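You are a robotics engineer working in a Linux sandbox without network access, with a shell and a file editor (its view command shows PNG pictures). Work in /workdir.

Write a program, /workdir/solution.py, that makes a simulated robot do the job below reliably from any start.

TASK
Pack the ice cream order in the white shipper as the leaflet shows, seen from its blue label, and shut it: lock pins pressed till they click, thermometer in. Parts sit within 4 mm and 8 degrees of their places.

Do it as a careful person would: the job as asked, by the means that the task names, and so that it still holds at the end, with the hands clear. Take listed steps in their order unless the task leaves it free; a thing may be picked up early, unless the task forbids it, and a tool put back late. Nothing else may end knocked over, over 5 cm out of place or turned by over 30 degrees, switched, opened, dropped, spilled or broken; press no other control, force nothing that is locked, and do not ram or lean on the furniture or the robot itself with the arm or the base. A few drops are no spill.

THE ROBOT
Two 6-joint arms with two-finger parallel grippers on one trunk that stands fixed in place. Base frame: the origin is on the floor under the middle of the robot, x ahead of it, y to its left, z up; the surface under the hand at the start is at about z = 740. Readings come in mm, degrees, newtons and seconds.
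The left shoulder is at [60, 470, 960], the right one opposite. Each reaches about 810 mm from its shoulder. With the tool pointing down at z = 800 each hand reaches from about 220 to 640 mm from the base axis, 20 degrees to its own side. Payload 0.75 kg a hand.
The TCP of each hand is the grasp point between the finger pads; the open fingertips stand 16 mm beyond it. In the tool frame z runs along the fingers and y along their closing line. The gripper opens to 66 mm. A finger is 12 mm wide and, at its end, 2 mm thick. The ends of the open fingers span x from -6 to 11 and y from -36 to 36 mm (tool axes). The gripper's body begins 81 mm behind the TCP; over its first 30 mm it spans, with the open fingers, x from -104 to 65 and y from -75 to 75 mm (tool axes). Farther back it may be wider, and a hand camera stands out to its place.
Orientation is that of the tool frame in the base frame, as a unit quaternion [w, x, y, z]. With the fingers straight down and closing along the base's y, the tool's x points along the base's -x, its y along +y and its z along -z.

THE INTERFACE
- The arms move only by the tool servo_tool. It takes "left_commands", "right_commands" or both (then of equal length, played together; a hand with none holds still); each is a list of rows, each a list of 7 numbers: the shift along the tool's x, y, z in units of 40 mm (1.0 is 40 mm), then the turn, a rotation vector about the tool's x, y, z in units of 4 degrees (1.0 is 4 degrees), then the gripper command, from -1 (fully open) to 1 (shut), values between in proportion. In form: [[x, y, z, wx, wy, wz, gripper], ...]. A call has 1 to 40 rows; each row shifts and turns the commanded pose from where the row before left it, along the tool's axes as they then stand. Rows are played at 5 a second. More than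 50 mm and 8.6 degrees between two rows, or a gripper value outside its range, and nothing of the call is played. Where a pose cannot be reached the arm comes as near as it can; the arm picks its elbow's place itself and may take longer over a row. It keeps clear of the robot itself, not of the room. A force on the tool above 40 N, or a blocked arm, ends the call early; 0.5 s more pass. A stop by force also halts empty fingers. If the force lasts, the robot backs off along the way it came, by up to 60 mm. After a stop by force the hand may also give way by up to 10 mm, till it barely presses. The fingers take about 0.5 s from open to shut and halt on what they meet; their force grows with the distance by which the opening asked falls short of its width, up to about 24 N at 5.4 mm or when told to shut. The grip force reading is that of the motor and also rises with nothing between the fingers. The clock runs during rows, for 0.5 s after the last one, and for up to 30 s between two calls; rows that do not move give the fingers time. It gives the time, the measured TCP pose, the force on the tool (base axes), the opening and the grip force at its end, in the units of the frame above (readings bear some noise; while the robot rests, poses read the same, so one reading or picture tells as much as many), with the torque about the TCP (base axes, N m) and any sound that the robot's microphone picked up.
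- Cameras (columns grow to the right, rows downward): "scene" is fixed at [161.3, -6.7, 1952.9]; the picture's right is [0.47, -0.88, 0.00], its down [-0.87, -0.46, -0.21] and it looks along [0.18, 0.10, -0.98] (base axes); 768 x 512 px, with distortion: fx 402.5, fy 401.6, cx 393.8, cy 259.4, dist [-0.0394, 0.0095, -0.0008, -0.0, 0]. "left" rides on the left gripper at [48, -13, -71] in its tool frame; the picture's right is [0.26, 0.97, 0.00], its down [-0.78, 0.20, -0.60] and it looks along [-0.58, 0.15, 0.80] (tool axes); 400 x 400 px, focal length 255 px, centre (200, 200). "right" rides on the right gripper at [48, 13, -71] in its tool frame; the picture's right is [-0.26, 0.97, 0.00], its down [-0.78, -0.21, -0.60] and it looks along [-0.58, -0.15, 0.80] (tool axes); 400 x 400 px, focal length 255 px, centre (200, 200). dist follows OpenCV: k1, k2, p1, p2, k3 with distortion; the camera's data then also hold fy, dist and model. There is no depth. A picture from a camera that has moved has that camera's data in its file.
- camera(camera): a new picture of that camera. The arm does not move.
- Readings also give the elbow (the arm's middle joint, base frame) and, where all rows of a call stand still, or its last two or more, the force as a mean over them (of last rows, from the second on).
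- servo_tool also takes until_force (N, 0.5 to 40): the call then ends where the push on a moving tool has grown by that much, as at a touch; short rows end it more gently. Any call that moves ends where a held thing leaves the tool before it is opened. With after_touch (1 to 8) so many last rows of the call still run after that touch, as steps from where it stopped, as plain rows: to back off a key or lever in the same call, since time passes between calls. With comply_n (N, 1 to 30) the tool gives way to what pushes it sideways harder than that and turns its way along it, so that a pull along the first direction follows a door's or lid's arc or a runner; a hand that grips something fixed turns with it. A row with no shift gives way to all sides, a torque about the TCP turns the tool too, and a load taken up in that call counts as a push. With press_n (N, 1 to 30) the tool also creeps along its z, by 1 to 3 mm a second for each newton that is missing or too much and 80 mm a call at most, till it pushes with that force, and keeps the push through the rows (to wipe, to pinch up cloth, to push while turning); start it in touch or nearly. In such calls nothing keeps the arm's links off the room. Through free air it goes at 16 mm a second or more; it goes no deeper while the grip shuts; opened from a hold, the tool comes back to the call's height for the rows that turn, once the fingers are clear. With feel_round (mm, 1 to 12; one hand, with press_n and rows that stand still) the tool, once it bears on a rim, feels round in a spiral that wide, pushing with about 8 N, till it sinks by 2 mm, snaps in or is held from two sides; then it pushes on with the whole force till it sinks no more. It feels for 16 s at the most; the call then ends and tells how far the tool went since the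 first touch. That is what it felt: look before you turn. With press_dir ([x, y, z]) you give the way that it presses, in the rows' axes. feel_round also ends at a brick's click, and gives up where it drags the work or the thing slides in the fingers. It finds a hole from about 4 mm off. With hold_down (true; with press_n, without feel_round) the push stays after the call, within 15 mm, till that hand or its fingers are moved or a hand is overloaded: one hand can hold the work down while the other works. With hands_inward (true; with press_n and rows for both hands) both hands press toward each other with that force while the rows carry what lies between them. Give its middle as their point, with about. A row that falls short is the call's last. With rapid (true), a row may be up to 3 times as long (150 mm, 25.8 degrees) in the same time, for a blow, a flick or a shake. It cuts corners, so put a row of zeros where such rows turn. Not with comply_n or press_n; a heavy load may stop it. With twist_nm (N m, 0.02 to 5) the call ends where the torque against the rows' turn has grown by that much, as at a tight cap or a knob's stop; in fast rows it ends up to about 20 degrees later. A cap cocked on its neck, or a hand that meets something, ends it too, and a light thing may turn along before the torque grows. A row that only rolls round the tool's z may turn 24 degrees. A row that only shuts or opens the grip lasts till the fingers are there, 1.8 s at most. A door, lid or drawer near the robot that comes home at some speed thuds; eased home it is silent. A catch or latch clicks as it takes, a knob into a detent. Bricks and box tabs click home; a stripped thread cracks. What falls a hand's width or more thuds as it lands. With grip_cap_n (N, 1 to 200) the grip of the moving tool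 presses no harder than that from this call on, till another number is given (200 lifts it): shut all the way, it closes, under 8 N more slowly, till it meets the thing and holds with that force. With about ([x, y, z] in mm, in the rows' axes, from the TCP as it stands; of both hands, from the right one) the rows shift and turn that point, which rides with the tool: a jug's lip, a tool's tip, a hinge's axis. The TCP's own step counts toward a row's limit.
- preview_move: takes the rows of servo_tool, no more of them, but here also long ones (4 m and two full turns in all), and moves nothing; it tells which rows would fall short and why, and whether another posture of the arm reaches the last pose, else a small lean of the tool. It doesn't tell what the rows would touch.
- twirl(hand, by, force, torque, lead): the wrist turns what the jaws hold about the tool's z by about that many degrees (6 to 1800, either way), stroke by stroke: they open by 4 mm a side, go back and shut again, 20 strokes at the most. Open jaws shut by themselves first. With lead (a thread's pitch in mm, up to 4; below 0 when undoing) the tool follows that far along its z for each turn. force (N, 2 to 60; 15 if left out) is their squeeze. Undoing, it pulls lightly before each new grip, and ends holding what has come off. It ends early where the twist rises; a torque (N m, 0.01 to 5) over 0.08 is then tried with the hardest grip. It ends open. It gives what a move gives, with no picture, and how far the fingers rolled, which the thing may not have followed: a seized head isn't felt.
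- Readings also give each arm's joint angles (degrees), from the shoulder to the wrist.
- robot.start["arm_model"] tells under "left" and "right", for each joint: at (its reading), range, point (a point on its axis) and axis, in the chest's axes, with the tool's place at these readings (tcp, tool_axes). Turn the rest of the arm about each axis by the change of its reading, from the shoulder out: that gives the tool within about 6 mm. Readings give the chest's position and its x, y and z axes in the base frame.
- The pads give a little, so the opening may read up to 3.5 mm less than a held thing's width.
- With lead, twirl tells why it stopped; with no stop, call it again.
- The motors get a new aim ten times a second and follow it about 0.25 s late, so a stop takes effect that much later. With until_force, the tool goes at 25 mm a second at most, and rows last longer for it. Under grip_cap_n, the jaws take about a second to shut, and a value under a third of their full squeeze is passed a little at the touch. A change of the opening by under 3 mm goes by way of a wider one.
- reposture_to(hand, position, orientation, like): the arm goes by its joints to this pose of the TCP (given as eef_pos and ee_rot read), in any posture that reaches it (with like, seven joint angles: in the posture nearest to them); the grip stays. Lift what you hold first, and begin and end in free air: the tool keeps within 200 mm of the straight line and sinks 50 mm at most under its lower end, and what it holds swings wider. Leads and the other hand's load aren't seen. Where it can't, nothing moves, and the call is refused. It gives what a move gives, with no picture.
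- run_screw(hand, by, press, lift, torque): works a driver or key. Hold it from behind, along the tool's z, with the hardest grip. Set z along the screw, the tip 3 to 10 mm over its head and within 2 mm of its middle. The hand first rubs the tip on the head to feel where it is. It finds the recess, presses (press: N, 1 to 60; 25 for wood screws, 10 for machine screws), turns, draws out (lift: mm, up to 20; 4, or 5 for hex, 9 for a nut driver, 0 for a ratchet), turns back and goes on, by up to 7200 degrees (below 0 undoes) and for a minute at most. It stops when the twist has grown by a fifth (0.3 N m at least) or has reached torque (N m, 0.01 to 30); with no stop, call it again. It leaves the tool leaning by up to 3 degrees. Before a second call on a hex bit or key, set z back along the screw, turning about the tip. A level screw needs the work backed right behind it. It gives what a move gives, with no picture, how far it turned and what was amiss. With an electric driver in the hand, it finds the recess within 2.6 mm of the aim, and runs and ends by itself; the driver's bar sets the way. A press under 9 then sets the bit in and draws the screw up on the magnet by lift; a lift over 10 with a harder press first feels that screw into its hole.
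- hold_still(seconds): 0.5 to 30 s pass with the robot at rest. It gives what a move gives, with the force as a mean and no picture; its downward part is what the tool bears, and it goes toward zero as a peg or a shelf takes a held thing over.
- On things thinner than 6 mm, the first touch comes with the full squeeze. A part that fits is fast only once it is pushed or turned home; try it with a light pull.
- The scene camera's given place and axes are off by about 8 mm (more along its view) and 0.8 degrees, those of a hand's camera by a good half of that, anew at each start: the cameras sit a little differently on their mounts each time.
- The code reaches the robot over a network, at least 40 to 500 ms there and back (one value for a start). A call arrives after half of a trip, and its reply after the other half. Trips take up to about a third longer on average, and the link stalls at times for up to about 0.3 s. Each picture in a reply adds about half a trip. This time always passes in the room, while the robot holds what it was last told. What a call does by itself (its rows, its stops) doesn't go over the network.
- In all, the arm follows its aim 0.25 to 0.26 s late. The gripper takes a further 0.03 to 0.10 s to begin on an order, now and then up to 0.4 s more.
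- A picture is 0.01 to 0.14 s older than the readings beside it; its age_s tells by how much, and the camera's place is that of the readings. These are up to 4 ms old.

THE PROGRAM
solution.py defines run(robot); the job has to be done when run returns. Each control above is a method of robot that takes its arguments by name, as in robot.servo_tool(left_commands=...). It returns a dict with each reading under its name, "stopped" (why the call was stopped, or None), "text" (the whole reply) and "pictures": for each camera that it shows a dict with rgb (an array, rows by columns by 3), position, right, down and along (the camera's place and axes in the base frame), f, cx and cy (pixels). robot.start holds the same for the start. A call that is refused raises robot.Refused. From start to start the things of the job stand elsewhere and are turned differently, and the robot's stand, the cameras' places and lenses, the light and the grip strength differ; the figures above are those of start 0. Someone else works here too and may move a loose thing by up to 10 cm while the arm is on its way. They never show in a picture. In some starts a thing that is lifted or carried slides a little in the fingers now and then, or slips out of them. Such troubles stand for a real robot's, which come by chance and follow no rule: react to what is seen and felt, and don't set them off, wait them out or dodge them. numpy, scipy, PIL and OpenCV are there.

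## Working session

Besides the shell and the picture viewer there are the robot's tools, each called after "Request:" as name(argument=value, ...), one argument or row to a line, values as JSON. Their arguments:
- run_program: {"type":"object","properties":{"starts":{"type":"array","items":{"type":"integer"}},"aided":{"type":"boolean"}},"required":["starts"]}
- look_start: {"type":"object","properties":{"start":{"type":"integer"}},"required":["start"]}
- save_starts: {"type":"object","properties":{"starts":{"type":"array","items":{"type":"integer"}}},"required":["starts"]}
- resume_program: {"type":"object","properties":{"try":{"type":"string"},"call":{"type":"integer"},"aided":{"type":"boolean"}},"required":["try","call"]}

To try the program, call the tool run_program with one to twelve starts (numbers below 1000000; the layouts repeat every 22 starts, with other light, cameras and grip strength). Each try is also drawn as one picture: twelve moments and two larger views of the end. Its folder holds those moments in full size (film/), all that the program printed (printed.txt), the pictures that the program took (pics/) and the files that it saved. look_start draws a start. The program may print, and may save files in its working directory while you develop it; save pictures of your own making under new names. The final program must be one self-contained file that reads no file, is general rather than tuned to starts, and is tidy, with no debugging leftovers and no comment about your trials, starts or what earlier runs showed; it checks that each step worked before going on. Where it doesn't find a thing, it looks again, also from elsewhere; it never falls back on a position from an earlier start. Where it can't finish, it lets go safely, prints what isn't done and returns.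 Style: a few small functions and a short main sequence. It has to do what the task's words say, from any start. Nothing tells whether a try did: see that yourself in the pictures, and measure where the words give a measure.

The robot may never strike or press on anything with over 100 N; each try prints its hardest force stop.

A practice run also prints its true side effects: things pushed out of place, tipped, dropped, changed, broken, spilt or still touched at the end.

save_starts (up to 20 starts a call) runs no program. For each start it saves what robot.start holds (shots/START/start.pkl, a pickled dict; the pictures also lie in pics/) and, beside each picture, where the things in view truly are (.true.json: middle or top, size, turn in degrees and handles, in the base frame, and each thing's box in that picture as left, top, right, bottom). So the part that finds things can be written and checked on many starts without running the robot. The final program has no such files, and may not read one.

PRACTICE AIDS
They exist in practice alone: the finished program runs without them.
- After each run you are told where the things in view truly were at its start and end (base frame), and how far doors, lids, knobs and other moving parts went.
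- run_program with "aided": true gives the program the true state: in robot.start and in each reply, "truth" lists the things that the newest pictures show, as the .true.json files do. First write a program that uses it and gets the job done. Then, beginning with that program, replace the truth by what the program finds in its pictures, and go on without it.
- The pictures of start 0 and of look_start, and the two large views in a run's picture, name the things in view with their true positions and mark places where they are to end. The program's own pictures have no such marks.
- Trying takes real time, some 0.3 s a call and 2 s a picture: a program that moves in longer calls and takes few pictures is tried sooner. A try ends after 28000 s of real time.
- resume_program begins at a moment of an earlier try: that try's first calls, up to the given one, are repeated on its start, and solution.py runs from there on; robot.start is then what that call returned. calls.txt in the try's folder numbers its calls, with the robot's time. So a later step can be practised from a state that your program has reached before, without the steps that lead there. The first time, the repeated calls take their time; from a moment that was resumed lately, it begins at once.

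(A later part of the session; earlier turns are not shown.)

```bash
cd /workdir && cat src/f_arm.py src/g_world.py src/h_moves.py | head -450
```

```text
# ---------------------------------------------------------------- moving an arm

FRICTION = np.array([0.15, 0.42, 0.38, 0.12, 0.22, 0.18])
GIVE = np.array([0.35, 0.27, 0.18, 0.7, 0.6, 1.0])  # degrees for each N m
PLAY = np.full(6, 0.07)


def camera_pose(position, right, down, along):
    u, _, v = np.linalg.svd(np.transpose([right, down, along]))
    pose = at(*position)
    pose[:3, :3] = u @ v
    return pose


class Arm:
    """An arm whose joints stand off their readings and trail their commands."""

    def __init__(self, robot, belief, name, side):
        self.robot, self.belief, self.name, self.side = robot, belief, name, side
        self.offset, self.play = belief.add([1.5, 1, 1, 3, 1.5, 3]), belief.add(PLAY)
        mount = camera_pose((48, -13 * side, -71), (0.257 * side, 0.9664, 0),
                            (-0.7754, 0.206 * side, -0.597), (-0.5768, 0.1535 * side, 0.8023))
        self.camera = Body(belief, self, mount, (3.2, 3.2, 7, 0.5, 0.5, 0.5))
        self.bias, self.friction = np.zeros(6), FRICTION.copy()
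        self.other = self.command = self.work = self.held = self.grasp = None
        self.opening, self.angles, self.shunned = OPEN, np.zeros(6), []
        self.read(robot.start)

    def read(self, reply):
        """Takes in a reply's readings; the tool's pose gives the joint angles more finely than they read."""
        w, x, y, z = reply[self.name + "_ee_rot"]
        read = at(*reply[self.name + "_eef_pos"])
        read[:3, :3] = Rotation.from_quat([x, y, z, w]).as_matrix()
        angles = np.delete(np.array(reply[self.name + "_joint angles"], float), 2)
        errors = to_step(inv(read) @ tool_pose(self.side, angles + 0.01 * np.eye(7, 6)))
        slopes = (errors[:6] - errors[6]) / 0.01
        angles -= np.linalg.solve(slopes @ slopes.T + 2 * np.eye(6), slopes @ errors[6])
        travel = abs(angles - self.angles).max()
        if travel > 0.06:
            self.belief.reset(self.play, PLAY)
            self.belief.widen(self.offset, np.full(6, 0.002 * np.sqrt(travel)))
        self.angles, self.width = angles, reply[self.name + "_grip_width"]

    @property
    def error(self):
        return self.belief.mean[self.offset] + self.belief.mean[self.play]

    @property
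    def joints(self):
        return self.angles + self.error

    @property
    def pose(self):
        return tool_pose(self.side, self.joints)

    def twists(self):
        twists = np.zeros((6, len(self.belief.mean)))
        frames = zip(link_frames(self.side, self.joints), JOINT_AXES)
        twists[:, self.offset] = twists[:, self.play] = np.transpose(
            [turning(frame, axis) * (-self.side if axis == Z else 1) for frame, axis in frames])
        return twists

    def parts(self):
        """The shapes of the arm with their poses, the two fingers first."""
        frames = link_frames(self.side, self.joints)
        return ([(FINGERS[s], frames[-1] @ at(y=s * self.width / 2)) for s in BOTH] + [(PALM, frames[-1])]
                + [(shape, frames[k]) for k, shape in LINKS.items()])

    def bearing(self, angles, push):
        """How far the command must lead the joints to push down with so many newtons."""
        heights = carry(tool_pose(self.side, angles + np.eye(7, 6)), FINGERTIP)[:, Z]
        return -GIVE * push * np.degrees(heights[:6] - heights[6]) / 1000

    def lead(self, angles, ways=0):
        """The command that holds the joints at these angles against their load, and their friction in these ways."""
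        lever = 0.65 * np.sin(np.radians(angles[1] + 11)) + 0.43 * np.sin(np.radians(angles[1] + angles[2]))
        sag = self.bearing(angles, self.held.kind.weight if self.held else 0) + [0, 1.45 * lever, 0.35, 0, 0, 0]
        return angles + self.bias - sag + ways * (self.friction + [0, 0.65 * abs(sag[1]), 0, 0, 0, 0])

    def take_command(self):
        """Gives the arm a command that is known exactly, where it stands."""
        self.bias = np.array([0, -0.2, 0, 0, 0, 0])
        self.command = tool_pose(self.side, self.lead(self.angles))
        x, y, z, w = Rotation.from_matrix(self.command[:3, :3]).as_quat().tolist()
        with contextlib.suppress(self.robot.Refused):
            self.read(self.robot.reposture_to(hand=self.name, position=self.command[:3, 3].tolist(),
                                              orientation=[w, x, y, z], like=np.insert(self.angles, 2, 0).tolist()))

    def send(self, commands):
        """Plays commanded poses, one for each row."""
        rows = []
        for command in commands:
            for pose in between(self.command, command, 48, 8.3):
                step = to_step(inv(self.command) @ pose) / [40, 40, 40, 4, 4, 4]
                rows.append([*step.tolist(), float(1 - 2 * self.opening / OPEN)])
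                self.command = pose
        for first in range(0, len(rows), 40):
            reply = self.robot.servo_tool(**{self.name + "_commands": rows[first:first + 40]})
            self.read(reply)
            self.other.read(reply)
            if self.work and any(sound in str(reply.get("heard")) for sound in ("snap", "click")):
                self.work.clicked = True
            if reply["stopped"] or "out of reach" in reply["text"]:
                self.take_command()
                raise Trouble(f"the {self.name} arm did not get there ({reply['stopped'] or 'out of reach'})")

    def follow(self, path, learn=True, push=0.0):
        """Goes through true joint angles, leading each joint by its friction, and rests without that lead."""
        stand, ways, commands = self.angles, np.zeros(6), []
        start = self.angles  #D
        path = np.unwrap([stand, *(np.asarray(path) - self.error)], period=360, axis=0)[1:]
        for angles in np.clip(path, JOINT_LOW - 2, JOINT_HIGH + 2):
            moves = abs(angles - stand) > 0.045
            ways, stand = np.where(moves, np.sign(angles - stand), ways), np.where(moves, angles, stand)
            commands.append(self.lead(angles, ways))
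        commands += [commands[-1]] * 2 + [self.lead(angles)]
        self.send(tool_pose(self.side, commands + self.bearing(angles, push)))
        short = np.clip((angles - self.angles) * ways, -0.6, 0.6)
        MOVES.append((self.side, learn, start, angles, self.angles, ways, self.lead(angles) - angles, self.lead(angles, 1) - self.lead(angles)))  #D
        if learn:
            self.bias += short * ways * 0.4
            self.friction = np.clip(self.friction + short * 0.1, FRICTION / 3, FRICTION * 2.5)

    def slide(self, pose, stride=12.0, learn=True):
        """Goes straight to a true pose."""
        path = solve_joints(self.side, between(self.pose, pose, stride))
        if np.isnan(path).any():
            raise Trouble(f"the {self.name} arm does not reach that far")
        self.follow(path, learn)

    def settle(self, pose, leeway, stride=12.0):
        """Goes straight to a true pose and corrects till it is there; a miss that lasts is met by aiming beyond."""
        lead = last = np.zeros(3)
        for tries in range(9):
            self.slide(at(*lead) @ pose, stride)
            miss = (self.pose - pose)[:3, 3]
            if norm(miss) > 22 or min(norm(last), miss @ unit(last)) > 9:
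                raise Trouble(f"something is in the {self.name} hand's way")
            if norm(miss * [1, 1, 0.5]) < leeway * max(1, tries / 5):
                break
            lead, last = np.clip(lead - miss / 2, -3, 3) if miss @ last > 0.7 * last @ last else lead / 2, miss

    def grip(self, opening):
        self.opening = float(np.clip(opening, 0, OPEN))
        self.send([self.command] * 2)


def joint_way(side, start, end):
    """Joint angles from start to end, a row apart; slower at both ends and where the arm is stretched."""
    poses = tool_pose(side, np.linspace(start, end, 9))
    steps = to_step(inv(poses[:-1]) @ poses[1:])
    rows = 8 * max(norm(steps[:, :3], axis=1).max() / 36, norm(steps[:, 3:], axis=1).max() / 7.5, 0.01)
    shares = [0.0]
    while (share := shares[-1]) < 1:
        elbow = start[2] + share * (end[2] - start[2])
        pace = np.clip(min((elbow - 16) / 34, 0.4 + 0.4 * rows * min(share, 1 - share)), 0.25, 1)
        shares.append(min(share + pace / rows, 1))
    return start + np.outer(shares[1:], end - start)


# ---------------------------------------------------------------- the table and what is on it

class Terrain:
    """A map of the heights of shapes on the table."""
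    CORNER, SIZE = np.array([100, -900]), np.array([900, 2000])

    def __init__(self, parts):
        heights = np.zeros(self.SIZE[::-1], np.uint8)
        solids = [carry(pose, solid.corners) for shape, pose in parts for solid in shape.solids]
        for corners in sorted(solids, key=lambda corners: corners[:, Z].max()):
            outline = cv2.convexHull((corners[:, :2] - self.CORNER).round().astype(np.int32))
            cv2.fillConvexPoly(heights, outline, int(np.clip(corners[:, Z].max() - TABLE + 0.5, 0, 255)))
        self.grown = {0: heights}

    def height(self, points, margin=0):
        """The greatest height within the margin of each point."""
        if margin not in self.grown:
            disc = cv2.getStructuringElement(cv2.MORPH_ELLIPSE, (2 * margin + 1,) * 2)
            self.grown[margin] = cv2.dilate(self.grown[0], disc)
        x, y = np.moveaxis(np.clip(points[..., :2] - self.CORNER + 0.5, 0, self.SIZE - 1).astype(int), -1, 0)
        return TABLE + self.grown[margin][y, x]

    def gap(self, points, margin):
        """How far each set of points stays above everything within the margin."""
        return (points[..., Z] - self.height(points, margin)).min(-1)


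@dataclass(eq=False)
class Place:
    """Where a thing of a kind may rest, on a host or on the table.

    depth is the length of the way in, entry its stations, and drop the height at which it ends.
    """
    kind: Kind
    host: Thing
    local: np.ndarray
    depth: float
    entry: tuple = ()
    drop: float = -2.0
    leeway: float = 3.3

    @property
    def pose(self):
        return self.host.pose @ self.local if self.host else self.local

    def misfit(self, pose):
        """How far a thing with this pose is from the place, and by what angle."""
        offset, middle = inv(self.pose) @ pose, self.kind.shape.middle
        cosine = offset[Z, Z] if self.kind.spins == ROUND else min(offset[Z, Z], abs(offset[X, X]))
        return norm(carry(offset, middle) - middle), np.degrees(np.arccos(np.clip(cosine, -1, 1)))

    def holds(self, thing, lenience=1.0):
        distance, angle = self.misfit(thing.pose)
        note("misfit", thing.name, distance, angle)  #D
        return max(distance, angle / 1.8) < self.leeway * lenience


def divider_entry(kind):
    """A divider goes in with one end first; that end is butted against its groove before the other comes down."""
    slant = about(Y, np.degrees(5 / kind.shape.high[X]))
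    return at(z=44), at(-2, 0, 35) @ slant, at(-2, 0, 28) @ slant, at(2.5, 0, 28) @ slant, at(2, 0, 18)


# A brick passes the shipper's rim on the inside, then follows the wall down past the inner frame.
BRICK_ENTRY = at(0, -2, 84), at(0, -2, 57), at(0, 1.3, 21)


def leaflet(shipper, lid):
    """The seats of each of the leaflet's steps. The label is on the shipper's -y side, so -x is its left."""
    return [[Place(LONG, shipper, at(z=18), 40, divider_entry(LONG))],
            [Place(SHORT, shipper, at(33 * s, 0, 18) @ about(Z, 90), 40, divider_entry(SHORT)) for s in BOTH],
            [Place(CUPS[flavour], shipper, at(x, 33.5 * s, 18), 44)
             for flavour, x in (("strawberry", -66.5), ("chocolate", 0), ("pistachio", 66.5)) for s in BOTH],
            [Place(BRICK, shipper, about(Z, yaw) @ at(0, y, 18), 79, BRICK_ENTRY, drop=3)
             for yaw, y in ((0, 88.5), (180, 88.5), (-90, 121.5), (90, 121.5))],
            [Place(LID, shipper, at(z=85), 15)],
            [Place(PIN, shipper, at(169 * s, 0, 70), 27, drop=1, leeway=11) for s in BOTH],
            [Place(THERMOMETER, lid, at(z=11.5), 44.5, drop=1)]]


class World:
    def __init__(self, robot):
        self.robot, self.belief, self.things = robot, Belief(), []
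        self.left, self.right = self.arms = [Arm(robot, self.belief, *arm) for arm in (("left", 1), ("right", -1))]
        self.left.other, self.right.other = self.right, self.left
        picture = robot.start["pictures"]["scene"]
        stand = camera_pose(*(picture[key] for key in ("position", "right", "down", "along")))
        self.scene = Body(self.belief, None, stand, (8, 8, 18, 0.7, 0.7, 0.7))
        self.shipper, self.lid = self.add("shipper", SHIPPER), self.add("lid", LID)
        self.rack, self.tray = self.add("divider rack", RACK), self.add("brick tray", TRAY)
        self.dividers = [self.add("long divider", LONG)] + [self.add("short divider", SHORT) for _ in BOTH]
        self.bricks = [self.add("ice brick", BRICK) for _ in TRAY_SLOTS]
        self.cups = [self.add(flavour + " cup", kind) for flavour, kind in CUPS.items() for _ in BOTH]
        self.pins = [self.add("lock pin", PIN) for _ in BOTH]
        self.thermometer = self.add("thermometer", THERMOMETER)
        self.steps = leaflet(self.shipper, self.lid)
        self.seats = sum(self.steps, [])
        self.room, self.berth, self.reserved = None, None, []

    def add(self, name, kind):
        self.things.append(Thing(self.belief, name, kind))
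        return self.things[-1]

    def known(self):
        return [thing for thing in self.things if thing.found and getattr(thing.parent, "found", True)]

    def open_seats(self, among=None):
        return [seat for seat in among or self.seats if all(thing.home is not seat for thing in self.things)]

    def parts(self, *but):
        return [(thing.shape, thing.pose) for thing in self.known() if thing not in but]

    def terrain(self, *but):
        return Terrain(self.parts(self.left.held, self.right.held, *but))

    def picture(self, arm=None, masked=True):
        """A view from an arm's camera, or else from the scene camera."""
        name, camera = (arm.name, arm.camera) if arm else ("scene", self.scene)
        screens = arm.parts()[:2] + arm.other.parts() if arm else self.left.parts() + self.right.parts()
        return View(self.robot.camera(camera=name)["pictures"][name], camera, screens * masked)

    def look(self, arm=None):
        """Takes a picture and fits all that it shows, the most telling things first."""
        view = self.picture(arm)
        counts = {thing: Marks(view, thing.shape, thing.pose, self.parts(thing)).count for thing in self.known()}
        for thing in sorted(counts, key=lambda thing: (thing.parent in self.arms, -counts[thing])):
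            if counts[thing] >= FEW:
                covered = thing is self.shipper and self.lid.parent
                view.shares[thing] = fit(view, thing, self.parts(thing), 0.85 if covered else MATCH)
        if self.lid.parent is self.shipper and view.shows(self.lid):
            view.shares[self.shipper] = view.shares[self.lid]
        for thing in view.shares:
            thing.misses = 0 if view.shows(thing) else thing.misses + (view.shows(thing, MISS) is False)
        seen(self, view)  #D
        return view


# ---------------------------------------------------------------- getting about

TRUNK = np.array([158.0, 808.0])  # x and z of the trunk's upper front edge
KNUCKLES = np.array([(0, 27, -18), (0, -27, -18), (0, 53, -75), (0, -53, -75), (-77, 0, -116), (40, 0, -93)])


def strain(arm, joints):
    """A cost for postures that grows toward the arm's limits and where it met trouble; infinite beyond the limits."""
    angles = joints - arm.error
    costs, allowed = np.full(angles.shape[:-1], np.inf), ((angles > JOINT_LOW) & (angles < JOINT_HIGH)).all(-1)
    angles = angles[allowed]
    room = norm(np.maximum(carry(tool_pose(arm.side, angles), KNUCKLES)[..., ::2] - TRUNK, 0), axis=2).min(1)
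    _, _, elbow, roll, pitch, spin = angles.T
    excesses = [(52 - elbow) / 13, (37 - elbow) / 4, (elbow - 134) / 5, (30 - pitch) / 12,
                abs(roll) / 90, abs(spin) / 150, (90 - room) / 8]
    costs[allowed] = (np.square(np.maximum(excesses, 0)).sum(0) + np.where(room > 62, 0, np.inf)
                      + sum(3 * np.exp(-norm(angles - other, axis=1) / 30) for other in arm.shunned))
    return costs


def homeward(arm, tool):
    """The way from the wrist to the shoulder."""
    return SHOULDER * [1, arm.side, 1] - carry(tool, [0, 0, -HAND])


def reaching(arm, tool, pivot, span):
    """The tool's pose, leant about a pivot as far as it takes to keep the wrist within a span of the shoulder."""
    for _ in range(3):
        way = homeward(arm, tool)
        axis = np.cross(carry(tool, [0, 0, -HAND]) - pivot, unit(way))
        lean = min(np.degrees(max(norm(way) - span, 0) / norm(axis)), 10)
        tool = to_pose(np.r_[pivot, unit(axis) * lean]) @ at(*-pivot) @ tool
    way = homeward(arm, tool)
    return at(*unit(way) * max(norm(way) - span, 0)) @ tool


def raised(arm, pose, height):
    """The pose lifted by a height, without stretching the arm any further if it is near its full length."""
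    lifted = at(z=height) @ pose
    return reaching(arm, lifted, lifted[:3, 3], np.clip(norm(homeward(arm, pose)), 596, 600.5))


def holding(arm, pose):
    """The tool's pose that gives the held thing a pose; at the end of the arm's reach the thing leans a little."""
    return reaching(arm, pose @ inv(arm.held.local), pose[:3, 3], 599)


def hand_points(arm):
    """Points all over the hand and what it holds, in the tool's frame."""
    points = [finger_points(max(arm.width, arm.opening)), PALM_POINTS]
    if arm.held:
        points.append(carry(arm.held.local, arm.held.shape.points[::5]))
    return np.vstack(points)


def elbow_room(arm, joints):
    """How far the arm keeps from the other one in each posture."""
    frames = link_frames(arm.side, joints)
    points = np.concatenate([carry(frames[-1], hand_points(arm)[::3]), carry(frames[-1], PALM.corners),
                             carry(frames[2], LINKS[2].points[::20])], -2)
    others = arm.other.parts() + [(thing.shape, thing.pose) for thing in [arm.other.held] if thing]
    return np.min([shape.distance(carry(inv(pose), points.reshape(-1, 3))).reshape(len(joints), -1).min(1)
                   for shape, pose in others], 0)


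def way_to(world, arm, goal):
    """Joint angles up from where the hand is, over everything, and down to a pose."""
    terrain, points = world.terrain(), hand_points(arm)
    for level in TABLE + np.arange(20 if arm.held else 110, 300, 15):
        up, down = (solve_joints(arm.side, np.array([raised(arm, end, height) for height in climb(
            level - carry(end, points)[:, Z].min())])) for end in (arm.pose, goal))
        over = joint_way(arm.side, up[-1], down[-1])
        if terrain.gap(carry(tool_pose(arm.side, np.vstack([up[-1], over])), points), 22).min() > 20:
            return np.vstack([up, over, down[::-1]])
    raise Trouble(f"the {arm.name} arm has no free way")


def climb(height):
    """Heights for the rows of a rise that begins gently."""
    heights = [0.0]
    while heights[-1] < height:
        heights.append(min(heights[-1] + min(5 + 0.6 * heights[-1], 25), height))
    return heights


def travel(world, arm, goal):
    """Takes the hand to a pose; the other arm steps back first if it is in the way."""
    path = way_to(world, arm, goal)
    if elbow_room(arm, path).min() < 45:
        step_back(world, arm.other)
    arm.follow(path)


def step_back(world, arm):
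    arm.follow(way_to(world, arm, at(330, 450 * arm.side, 980) @ about(Y, 180)))


def park(world, arm):
    """Swings the arm off the table, where it hides nothing from the scene camera."""
    arm.follow(way_to(world, arm, at(20, 250 * arm.side, 1020) @ about(Z, -100 * arm.side) @ about(Y, 180)))


FOCUS = np.array([12.0, 0.0, 70.0])


def viewpoint(world, arm, point, distance, dislike):
    """A cost and a free pose from which the arm's camera sees the point; dislike rates sight lines and postures."""
    yaw, pitch, roll, far = RANDOM.uniform([-180, -30, -20, 0.9], [180, 60, 20, 2.2], (4000, 4)).T
    turns = about(Z, yaw) @ about(X, roll) @ about(Y, 180 - pitch)
    eye = arm.camera.local[:3, 3]
    sights = carry(turns, unit(FOCUS - eye))
    poses = at(*(point - sights * far[:, None] * distance - carry(turns, eye)).T) @ turns
    joints = solve_joints(arm.side, poses)
    costs = strain(arm, joints) / 3 + np.nan_to_num(
        4 * abs(far - 1) + dislike(sights, joints) + abs(joints - arm.joints).max(1) / 120)
    best = np.argsort(costs)[:min(300, np.isfinite(costs).sum())]
    terrain, points = world.terrain(), carry(poses[best], np.vstack([finger_points(OPEN), PALM_POINTS]))
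    rays = point - sights[best, None] * np.arange(50, 250, 8)[:, None]
    best = best[(terrain.gap(points, 22) > 25) & (abs(points[..., X] - 445).max(1) < 295) & (terrain.gap(rays, 4) > 0)]
    for k in best:
        if elbow_room(arm, joints[k:k + 1]) > 60:
            if not arm.other.held or elbow_room(arm, way_to(world, arm, poses[k])).min() >= 45:
                return costs[k], poses[k]
    return np.inf, None


def from_above(sights, joints):
    return 8 * (1 + sights[:, Z])


def aslant(sights, joints):
    return 8 * abs(sights[:, Z] + 0.8)


def inspect(world, point, distance, dislike=from_above):
    """A view of a point by the free arm that can see it best, or else by the scene camera."""
    choices = [(*viewpoint(world, arm, point, distance, dislike), arm) for arm in world.arms if not arm.held]
    _, pose, arm = min(choices, key=lambda choice: choice[0])
    if pose is None:
        return world.look()
    arm.opening = OPEN
    travel(world, arm, pose)
    return world.look(arm)
```

```bash
cd /workdir && cat src/i_find.py src/j_plan.py | head -340
```

```text
# ---------------------------------------------------------------- finding things

AREA = (np.array([210.0, -720.0]), np.array([810.0, 880.0]))


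def laden(world, thing):
    """The shape of a thing together with all that rides on it."""
    load = [Solid(*np.split(carry(part.local, solid.corners), 2), solid.colour)
            for part in world.things if part.parent is thing for solid in part.shape.solids]
    return Shape(thing.shape.solids + load) if load else thing.shape


def resting_poses(terrain, stance, yaws, area, tile, stride):
    """Groups of poses, tile by tile and yaw by yaw, in which a thing may rest in an area."""
    steps = grid(*[np.arange(0, tile, stride)] * 2)
    for corner in grid(*(np.arange(low, high, tile) for low, high in zip(*area))):
        spots = corner + steps
        heights = terrain.height(spots[:, None] + grid([-3, 3], [-3, 3])).min(1)
        for yaw in yaws:
            yield at(*spots.T, heights) @ about(Z, yaw) @ stance


def yaws_for(kind, stance, step):
    """The yaws that make a difference to a thing in a stance."""
    return np.arange(0, 360 / len(kind.spins) if abs(stance[Z, Z]) > 0.9 else 360, step)


def haunts(world, kind, area):
    """For each stance, the groups of poses in which a thing may be in an area."""
    terrain = world.terrain()
    fittings = [world.rack.pose @ socket for socket in kind.sockets]
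    fittings += [seat.pose for seat in world.open_seats() if seat.kind is kind and world.room]
    for stance in kind.stances:
        yaws = yaws_for(kind, stance, 24 if kind.shape.radius < 50 else 10)
        yield [*resting_poses(terrain, stance, yaws, area, 210, 10), *(pose[None] for pose in fittings)]
        fittings = []


def candidates(world, thing, views, area):
    """Likely poses of a lost thing in an area, best first, with their ratings."""
    finds, taken, whole = [], world.parts(), laden(world, thing)
    for view in views:
        view.discount(taken)
    for groups in haunts(world, thing.kind, area):
        others = list(taken)
        for rating, pose in hunt(views, whole, groups):
            if all(shape.distance(carry(inv(place) @ pose, thing.shape.bulk)) > 1.5 for shape, place in others):
                finds.append((rating, pose))
                others.append((thing.shape, pose))
        finds.sort(key=lambda find: -find[0])
        if finds and finds[0][0] > 0.35 and area is AREA:
            break
    note("candidates", thing.name, *[(round(float(r), 2), carry(p, thing.shape.middle).round(), round(float(p[2, 2]), 1)) for r, p in finds[:3]])  #D
    return finds


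def examine(world, thing, pose):
    """Looks closely whether a thing has about this pose, twice if it is easily mistaken; gives the views."""
    if len(thing.kind.spins) == 1 and pose[:3, X] @ thing.pose[:3, X] < 0:
        pose = pose @ about(Z, 180)
    tricky = thing.kind in (PIN, THERMOMETER) or pose[Z, Z] < 0.9
    thing.put(pose)
    thing.loosen(6, 5, thing.kind.tips)
    thing.doubt([0, 0, 4 * tricky, 0, 0, 0], np.eye(4))
    thing.found, sights, views = True, [], []

    def sameness(lines, joints):
        return aslant(lines, joints) + sum(8 * np.exp(-3 * norm(lines - sight, axis=1)) for sight in sights)

    for least in (0.62, 0.62) if tricky else (MATCH,):
        if thing.found:
            views.append(inspect(world, thing.middle, 150 + thing.shape.radius, sameness))
            sights.append(unit(thing.middle - views[-1].pose[:3, 3]))
            thing.found = bool(views[-1].shows(thing, least))
    return views


def find(world, thing, views, area):
    """Examines the likeliest places of a thing, and what lies around them, till one proves right."""
    for _, pose in candidates(world, thing, views, area)[:3]:
        fresh, spot = examine(world, thing, pose), thing.middle[:2]
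        if not thing.found:
            for rating, nearby in candidates(world, thing, fresh, (spot - 210, spot + 200))[:1]:
                if rating > 0.3:
                    examine(world, thing, nearby)
        if thing.found:
            return


def find_again(world, thing):
    """Searches for a thing in its last place, then near that, then all over the table."""
    last = np.r_[np.clip(thing.middle[:2], *AREA), TABLE]
    fall = max(world.terrain(thing).gap(carry(thing.pose, thing.shape.corners), 0), 0)
    views = examine(world, thing, at(z=-fall) @ thing.pose) if thing.middle[Z] > TABLE else []
    if views and not thing.found:
        views += [inspect(world, last, 380), inspect(world, last, 380, aslant)]
        find(world, thing, views, (last[:2] - 210, last[:2] + 200))
    for dislike in (from_above, aslant):
        if not thing.found:
            views = [inspect(world, point, 400, dislike) for point in grid([350, 550], range(-400, 700, 250), [TABLE])]
            for arm in world.arms:
                (step_back if arm.held else park)(world, arm)
            find(world, thing, [world.look()] + views, AREA)
    if not thing.found:
        raise Trouble(f"the {thing.name} is not to be found")


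def find_furniture(world, view):
    """Finds the shipper, the lid and the two trays, with what stands in their slots."""
    for thing, load, slots in ((world.lid, [], []), (world.shipper, [], []),
                               (world.rack, world.dividers, RACK_SLOTS), (world.tray, world.bricks, TRAY_SLOTS)):
        for part, slot in zip(load, slots):
            part.put(thing.pose @ slot, thing)
            part.loosen(1.5, 0.5)
            part.found = True
        thing.shape = laden(world, thing)
        groups = resting_poses(Terrain([]), np.eye(4), range(0, 360 if load else 180, 12), AREA, 315, 15)
        thing.put(hunt([view], thing.shape, groups)[0][1])
        thing.loosen(25, 3)
        thing.found = (fit(view, thing, [], 0.3) or 0) >= 0.3
        thing.shape = thing.kind.shape
        note("furniture", thing.name, thing.found, to_step(thing.pose))  #D


def fit_fingers(world, arm):
    """Learns how a hand's camera sits on its mount from where it sees the fingers."""
    fingers, view = Thing(world.belief, "fingers", Kind(fingers_shape(arm.width))), world.picture(arm, masked=False)
    fingers.put(arm.pose, arm)

    def share(ahead, least=2.0):
        world.belief.mean[arm.camera.slot][Z] = ahead
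        return fit(view, fingers, [], least) or 0

    fitted = share(max(range(-24, 25, 6), key=share), 0.92) >= 0.92
    world.belief.mean[arm.camera.slot][Z] *= fitted
    note("fingers", fitted, world.belief.mean[arm.camera.slot])  #D
    return fitted


def calibrate(world, arm, points):
    """Learns the errors of an arm and its camera from views of the points in varied postures."""
    views, postures, fitted = [], [], False

    def sameness(sights, joints):
        return from_above(sights, joints) / 2 + sum(
            3 * np.exp(-norm((joints - other)[:, 3:] / [25, 25, 70], axis=1)) for other in postures)

    for point in points:
        _, pose = viewpoint(world, arm, point, 380, sameness)
        if pose is not None:
            travel(world, arm, pose)
            fitted = fitted or fit_fingers(world, arm)
            views.append(world.look(arm))
            postures.append(arm.joints)
    note("offset", world.belief.mean[arm.offset], np.sqrt(np.diag(world.belief.cov))[arm.offset], world.belief.mean[arm.camera.slot])  #D
    return views


def label_odds(world, turn):
    """How blue the label's place is with the shipper's frame turned so; undecided if it cannot be seen."""
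    def dislike(sights, joints):
        return 6 * norm(sights - unit(pose[:3, :3] @ [0, 1, -1]), axis=1) + 20 * (sights @ pose[:3, Y] < 0.2)

    pose = world.shipper.pose @ turn
    view = inspect(world, carry(pose, LABEL.middle), 280, dislike)
    pose = world.shipper.pose @ turn
    if unit(carry(pose, LABEL.middle) - view.pose[:3, 3]) @ pose[:3, Y] < 0.15:
        return 0.25
    return Marks(view, LABEL, pose, world.parts()).tint(view, pose, 0.25)


def find_label(world):
    """Turns the shipper's frame so that the blue label is on its -y side."""
    shipper = world.shipper
    near, far = sorted(about(Z, [0, 180]), key=lambda turn: -(shipper.pose @ turn)[:2, Y].sum())
    odds = label_odds(world, near)
    note("label", odds)  #D
    if odds < 0.5:
        odds -= label_odds(world, far)
        note("label", odds)  #D
    if abs(odds) < 0.15:
        raise Trouble("the shipper's label is not to be seen")
    shipper.put(shipper.pose @ (near if odds > 0 else far))
    shipper.loosen(3, 1)


def survey(world):
    """Finds everything, and learns the arms' errors on the way."""
    for thing in world.things:
        thing.found = False
    for arm in world.arms:
        arm.take_command()
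        park(world, arm)
    scene = world.picture()
    find_furniture(world, scene)
    rack, tray = world.rack.pose, world.tray.pose
    views = calibrate(world, world.left, [world.shipper.middle, world.lid.middle, world.shipper.middle,
                                          *carry(rack, [(130, 0, 0), (-50, 0, 0), (-230, 0, 0)])])[-3:]
    step_back(world, world.left)
    views += calibrate(world, world.right, carry(tray, [(50, 100, 40), (50, 0, 40), (0, 200, 40), (-100, 80, 0),
                                                        (-100, -150, 0), (100, -200, 0)]))[-3:]
    scene.pose = world.scene.pose
    for thing in world.things:
        if not thing.found:
            find(world, thing, [scene] + views, AREA)
    find_label(world)
    corners = np.vstack([carry(thing.pose, thing.shape.corners) for thing in world.things[:4]])[:, :2]
    world.room = corners.min(0), np.array([BACK, corners[:, Y].max()])


# ---------------------------------------------------------------- choosing grasps and places

HOP = 4.0  # the cost of setting a thing down and taking it up again


def effort(arm, tools, lift):
    """The strain of holding and lifting with the tool at each pose."""
    lifted = at(z=lift) @ tools
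    ways = homeward(arm, lifted)
    excess = np.maximum(norm(ways, axis=-1) - 598, 0)
    lifted[..., :3, 3] += unit(ways) * excess[..., None]
    lean = np.degrees(np.arccos(np.clip(-tools[..., Z, Z], -1, 1)))
    costs = sum(strain(arm, solve_joints(arm.side, ends)) for ends in (tools, lifted)) / 2 + np.square(lean / 35) + excess / 3
    return np.where((lean < 56) & (excess < 16), costs, np.inf)


def options(arm, kind, choices, pose, lift, terrain, slack):
    """Tool poses and costs for each spin and grasp of a thing at a pose, with the hand opened by the slack."""
    tools = pose[..., None, None, :, :] @ about(Z, kind.spins)[:, None] @ [grasp.pose for grasp in choices]
    costs = (effort(arm, tools, lift) if arm else np.zeros(tools.shape[:-2])) + [grasp.cost / 2 for grasp in choices]
    usable = np.isfinite(costs)
    spread = np.array([finger_points(min(grasp.width + slack, OPEN), grasp.width) for grasp in choices])
    fingers, palm = carry(tools[usable], spread[np.nonzero(usable)[-1]]), carry(tools[usable], PALM_POINTS)
    for points, margin, gap, cost in ((fingers, 1, -3, np.inf), (fingers, 1, 1, 6), (fingers, 4, 1, 1.5),
                                      (fingers, 9, 1, 0.7), (palm, 16, 4, np.inf), (palm, 22, 14, 1)):
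        costs[usable] += np.where(terrain.gap(points, margin) < gap, cost, 0)
    return tools, costs


def taking(arm, kind, pose, terrain):
    return options(arm, kind, kind.grasps, pose, 30, terrain, SLACK)[1]


def handy(world, kind, pose, terrain):
    """Whether an arm could take a thing from a pose without much trouble."""
    return any(taking(arm, kind, pose, terrain).min() < 6 for arm in world.arms)


def leaving(arm, choices, place, terrain):
    """The costs of setting a thing in a place; strain counts for more where it has to fit into something."""
    pose = at(z=np.clip(place.drop + 2, 0, 5)) @ place.pose
    return options(arm, place.kind, choices, pose, place.depth, terrain, 6)[1] * (1.5 if place.host else 1)


def free_sockets(world, thing):
    """The places in the rack that are free for a thing."""
    terrain, depth = Terrain(world.parts(thing)), thing.shape.solids[-1].corners[0, Z] or 12
    places = [Place(thing.kind, world.rack, socket, depth, leeway=10) for socket in thing.kind.sockets]
    return [place for place in places if terrain.gap(carry(place.pose, [thing.shape.bulk]), 9) > 0]


def free_places(world, thing, arms):
    """Places to set a thing aside, spread about where the arms reach best."""
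    kind, terrain, places = thing.kind, Terrain(world.parts(thing) + world.reserved), free_sockets(world, thing)
    spots = grid(*(np.arange(low + 30, high - 30, 10) for low, high in zip(*world.room)))
    spots = spots[np.argsort(sum(np.square(norm(spots - SHOULDER[:2] * [1, arm.side], axis=1) - 430) for arm in arms))]
    heights = terrain.height(spots)
    spots = np.c_[spots, heights][(heights < TABLE + 10) & (terrain.height(spots, 22) < heights + 2)][:1500]
    turns = [about(Z, yaw) @ rest for rest in kind.rests for yaw in yaws_for(kind, rest, 30)]
    for turn in turns:
        points = spots[:, None] + carry(turn, thing.shape.points[thing.shape.sharp][::3])
        left = spots[((points[..., :2] > world.room[0]) & (points[..., :2] < world.room[1])).all((1, 2))
                     & (terrain.height(points, 12).max(1) < spots[:, Z] + 2)]
        for _ in range(min(120 // len(turns), 40)):
            if len(left):
                places.append(Place(kind, None, at(*left[0]) @ turn, 0, leeway=10))
                left = left[norm(left - left[0], axis=1) > 25 + 3 * len(turns)]
    return places


def detours(world, thing, goals, arms):
    """The goals and places on the way to them, each with the cost of going on from there."""
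    kind, terrain, stages = thing.kind, world.terrain(thing), free_places(world, thing, arms)
    ends = np.min([[leaving(arm, kind.grasps, goal, terrain).min(0) for arm in world.arms] for goal in goals], 0)
    holds = np.reshape([[taking(arm, kind, stage.pose, terrain).min(0) for arm in world.arms] for stage in stages],
                       (-1, *ends.shape))
    onward = np.full(len(stages), np.inf)
    for _ in range(3):
        carrying = np.minimum(ends, (holds + onward[:, None, None]).min(0, initial=np.inf))
        onward = (holds + carrying).min((1, 2)) + HOP
    return dict(zip(stages, onward)) | dict.fromkeys(goals, 0)


def plan(world, thing, goals):
    """The arm and the grasp for the next move toward one of the goals, and the places where that move may end."""
    kind, terrain, stops = thing.kind, world.terrain(thing), dict.fromkeys(goals, 0)

    def finishing():
        return {arm: np.min([leaving(arm, kind.grasps, stop, terrain).min(0) + onward
                             for stop, onward in stops.items() if onward < np.inf], 0) for arm in world.arms}

    starts, ends = {arm: taking(arm, kind, thing.pose, terrain) for arm in world.arms}, finishing()
    giver, taker = (min(world.arms, key=lambda arm: costs[arm].min()) for costs in (starts, ends))
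    if min((starts[arm] + ends[arm]).min() for arm in world.arms) > starts[giver].min() + ends[taker].min() + HOP:
        stops = detours(world, thing, goals, (giver, taker))
        ends = finishing()
    arm = min(world.arms, key=lambda arm: (starts[arm] + ends[arm]).min())
    note("plan", thing.name, arm.name, (starts[arm] + ends[arm]).min(), "start", starts[arm].min(), len(stops))  #D
    return arm, cheapest_grasp(thing, starts[arm] + ends[arm]), stops


def cheapest_grasp(thing, costs, choices=None):
    if not np.isfinite(costs.min()):
        raise Unreachable(f"the {thing.name} cannot be grasped as it lies")
    spin, index = np.unravel_index(costs.argmin(), costs.shape)
    grasp = (choices or thing.kind.grasps)[index]
    return Grasp(about(Z, thing.kind.spins[spin]) @ grasp.pose, grasp.width)


def cheapest_stop(world, arm, stops):
    """The best place, and the spin there, for what an arm holds, as it lies in the hand."""
    terrain, holds = world.terrain(), [Grasp(inv(arm.held.local), arm.grasp.width)]
    if abs(to_step(arm.held.local @ arm.grasp.pose)).max() < 8:
        holds.append(arm.grasp)
    costs = {stop: leaving(arm, holds, stop, terrain).min(1) + onward for stop, onward in stops.items()}
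    place = min(costs, key=lambda stop: costs[stop].min())
    if not np.isfinite(costs[place].min()):
        raise Trouble(f"the {arm.held.name} cannot be set down as it is held")
    note("stop", "seat" if place in world.seats else to_step(place.pose), costs[place].min(), stops[place])  #D
    return place, about(Z, place.kind.spins[costs[place].argmin()])
```

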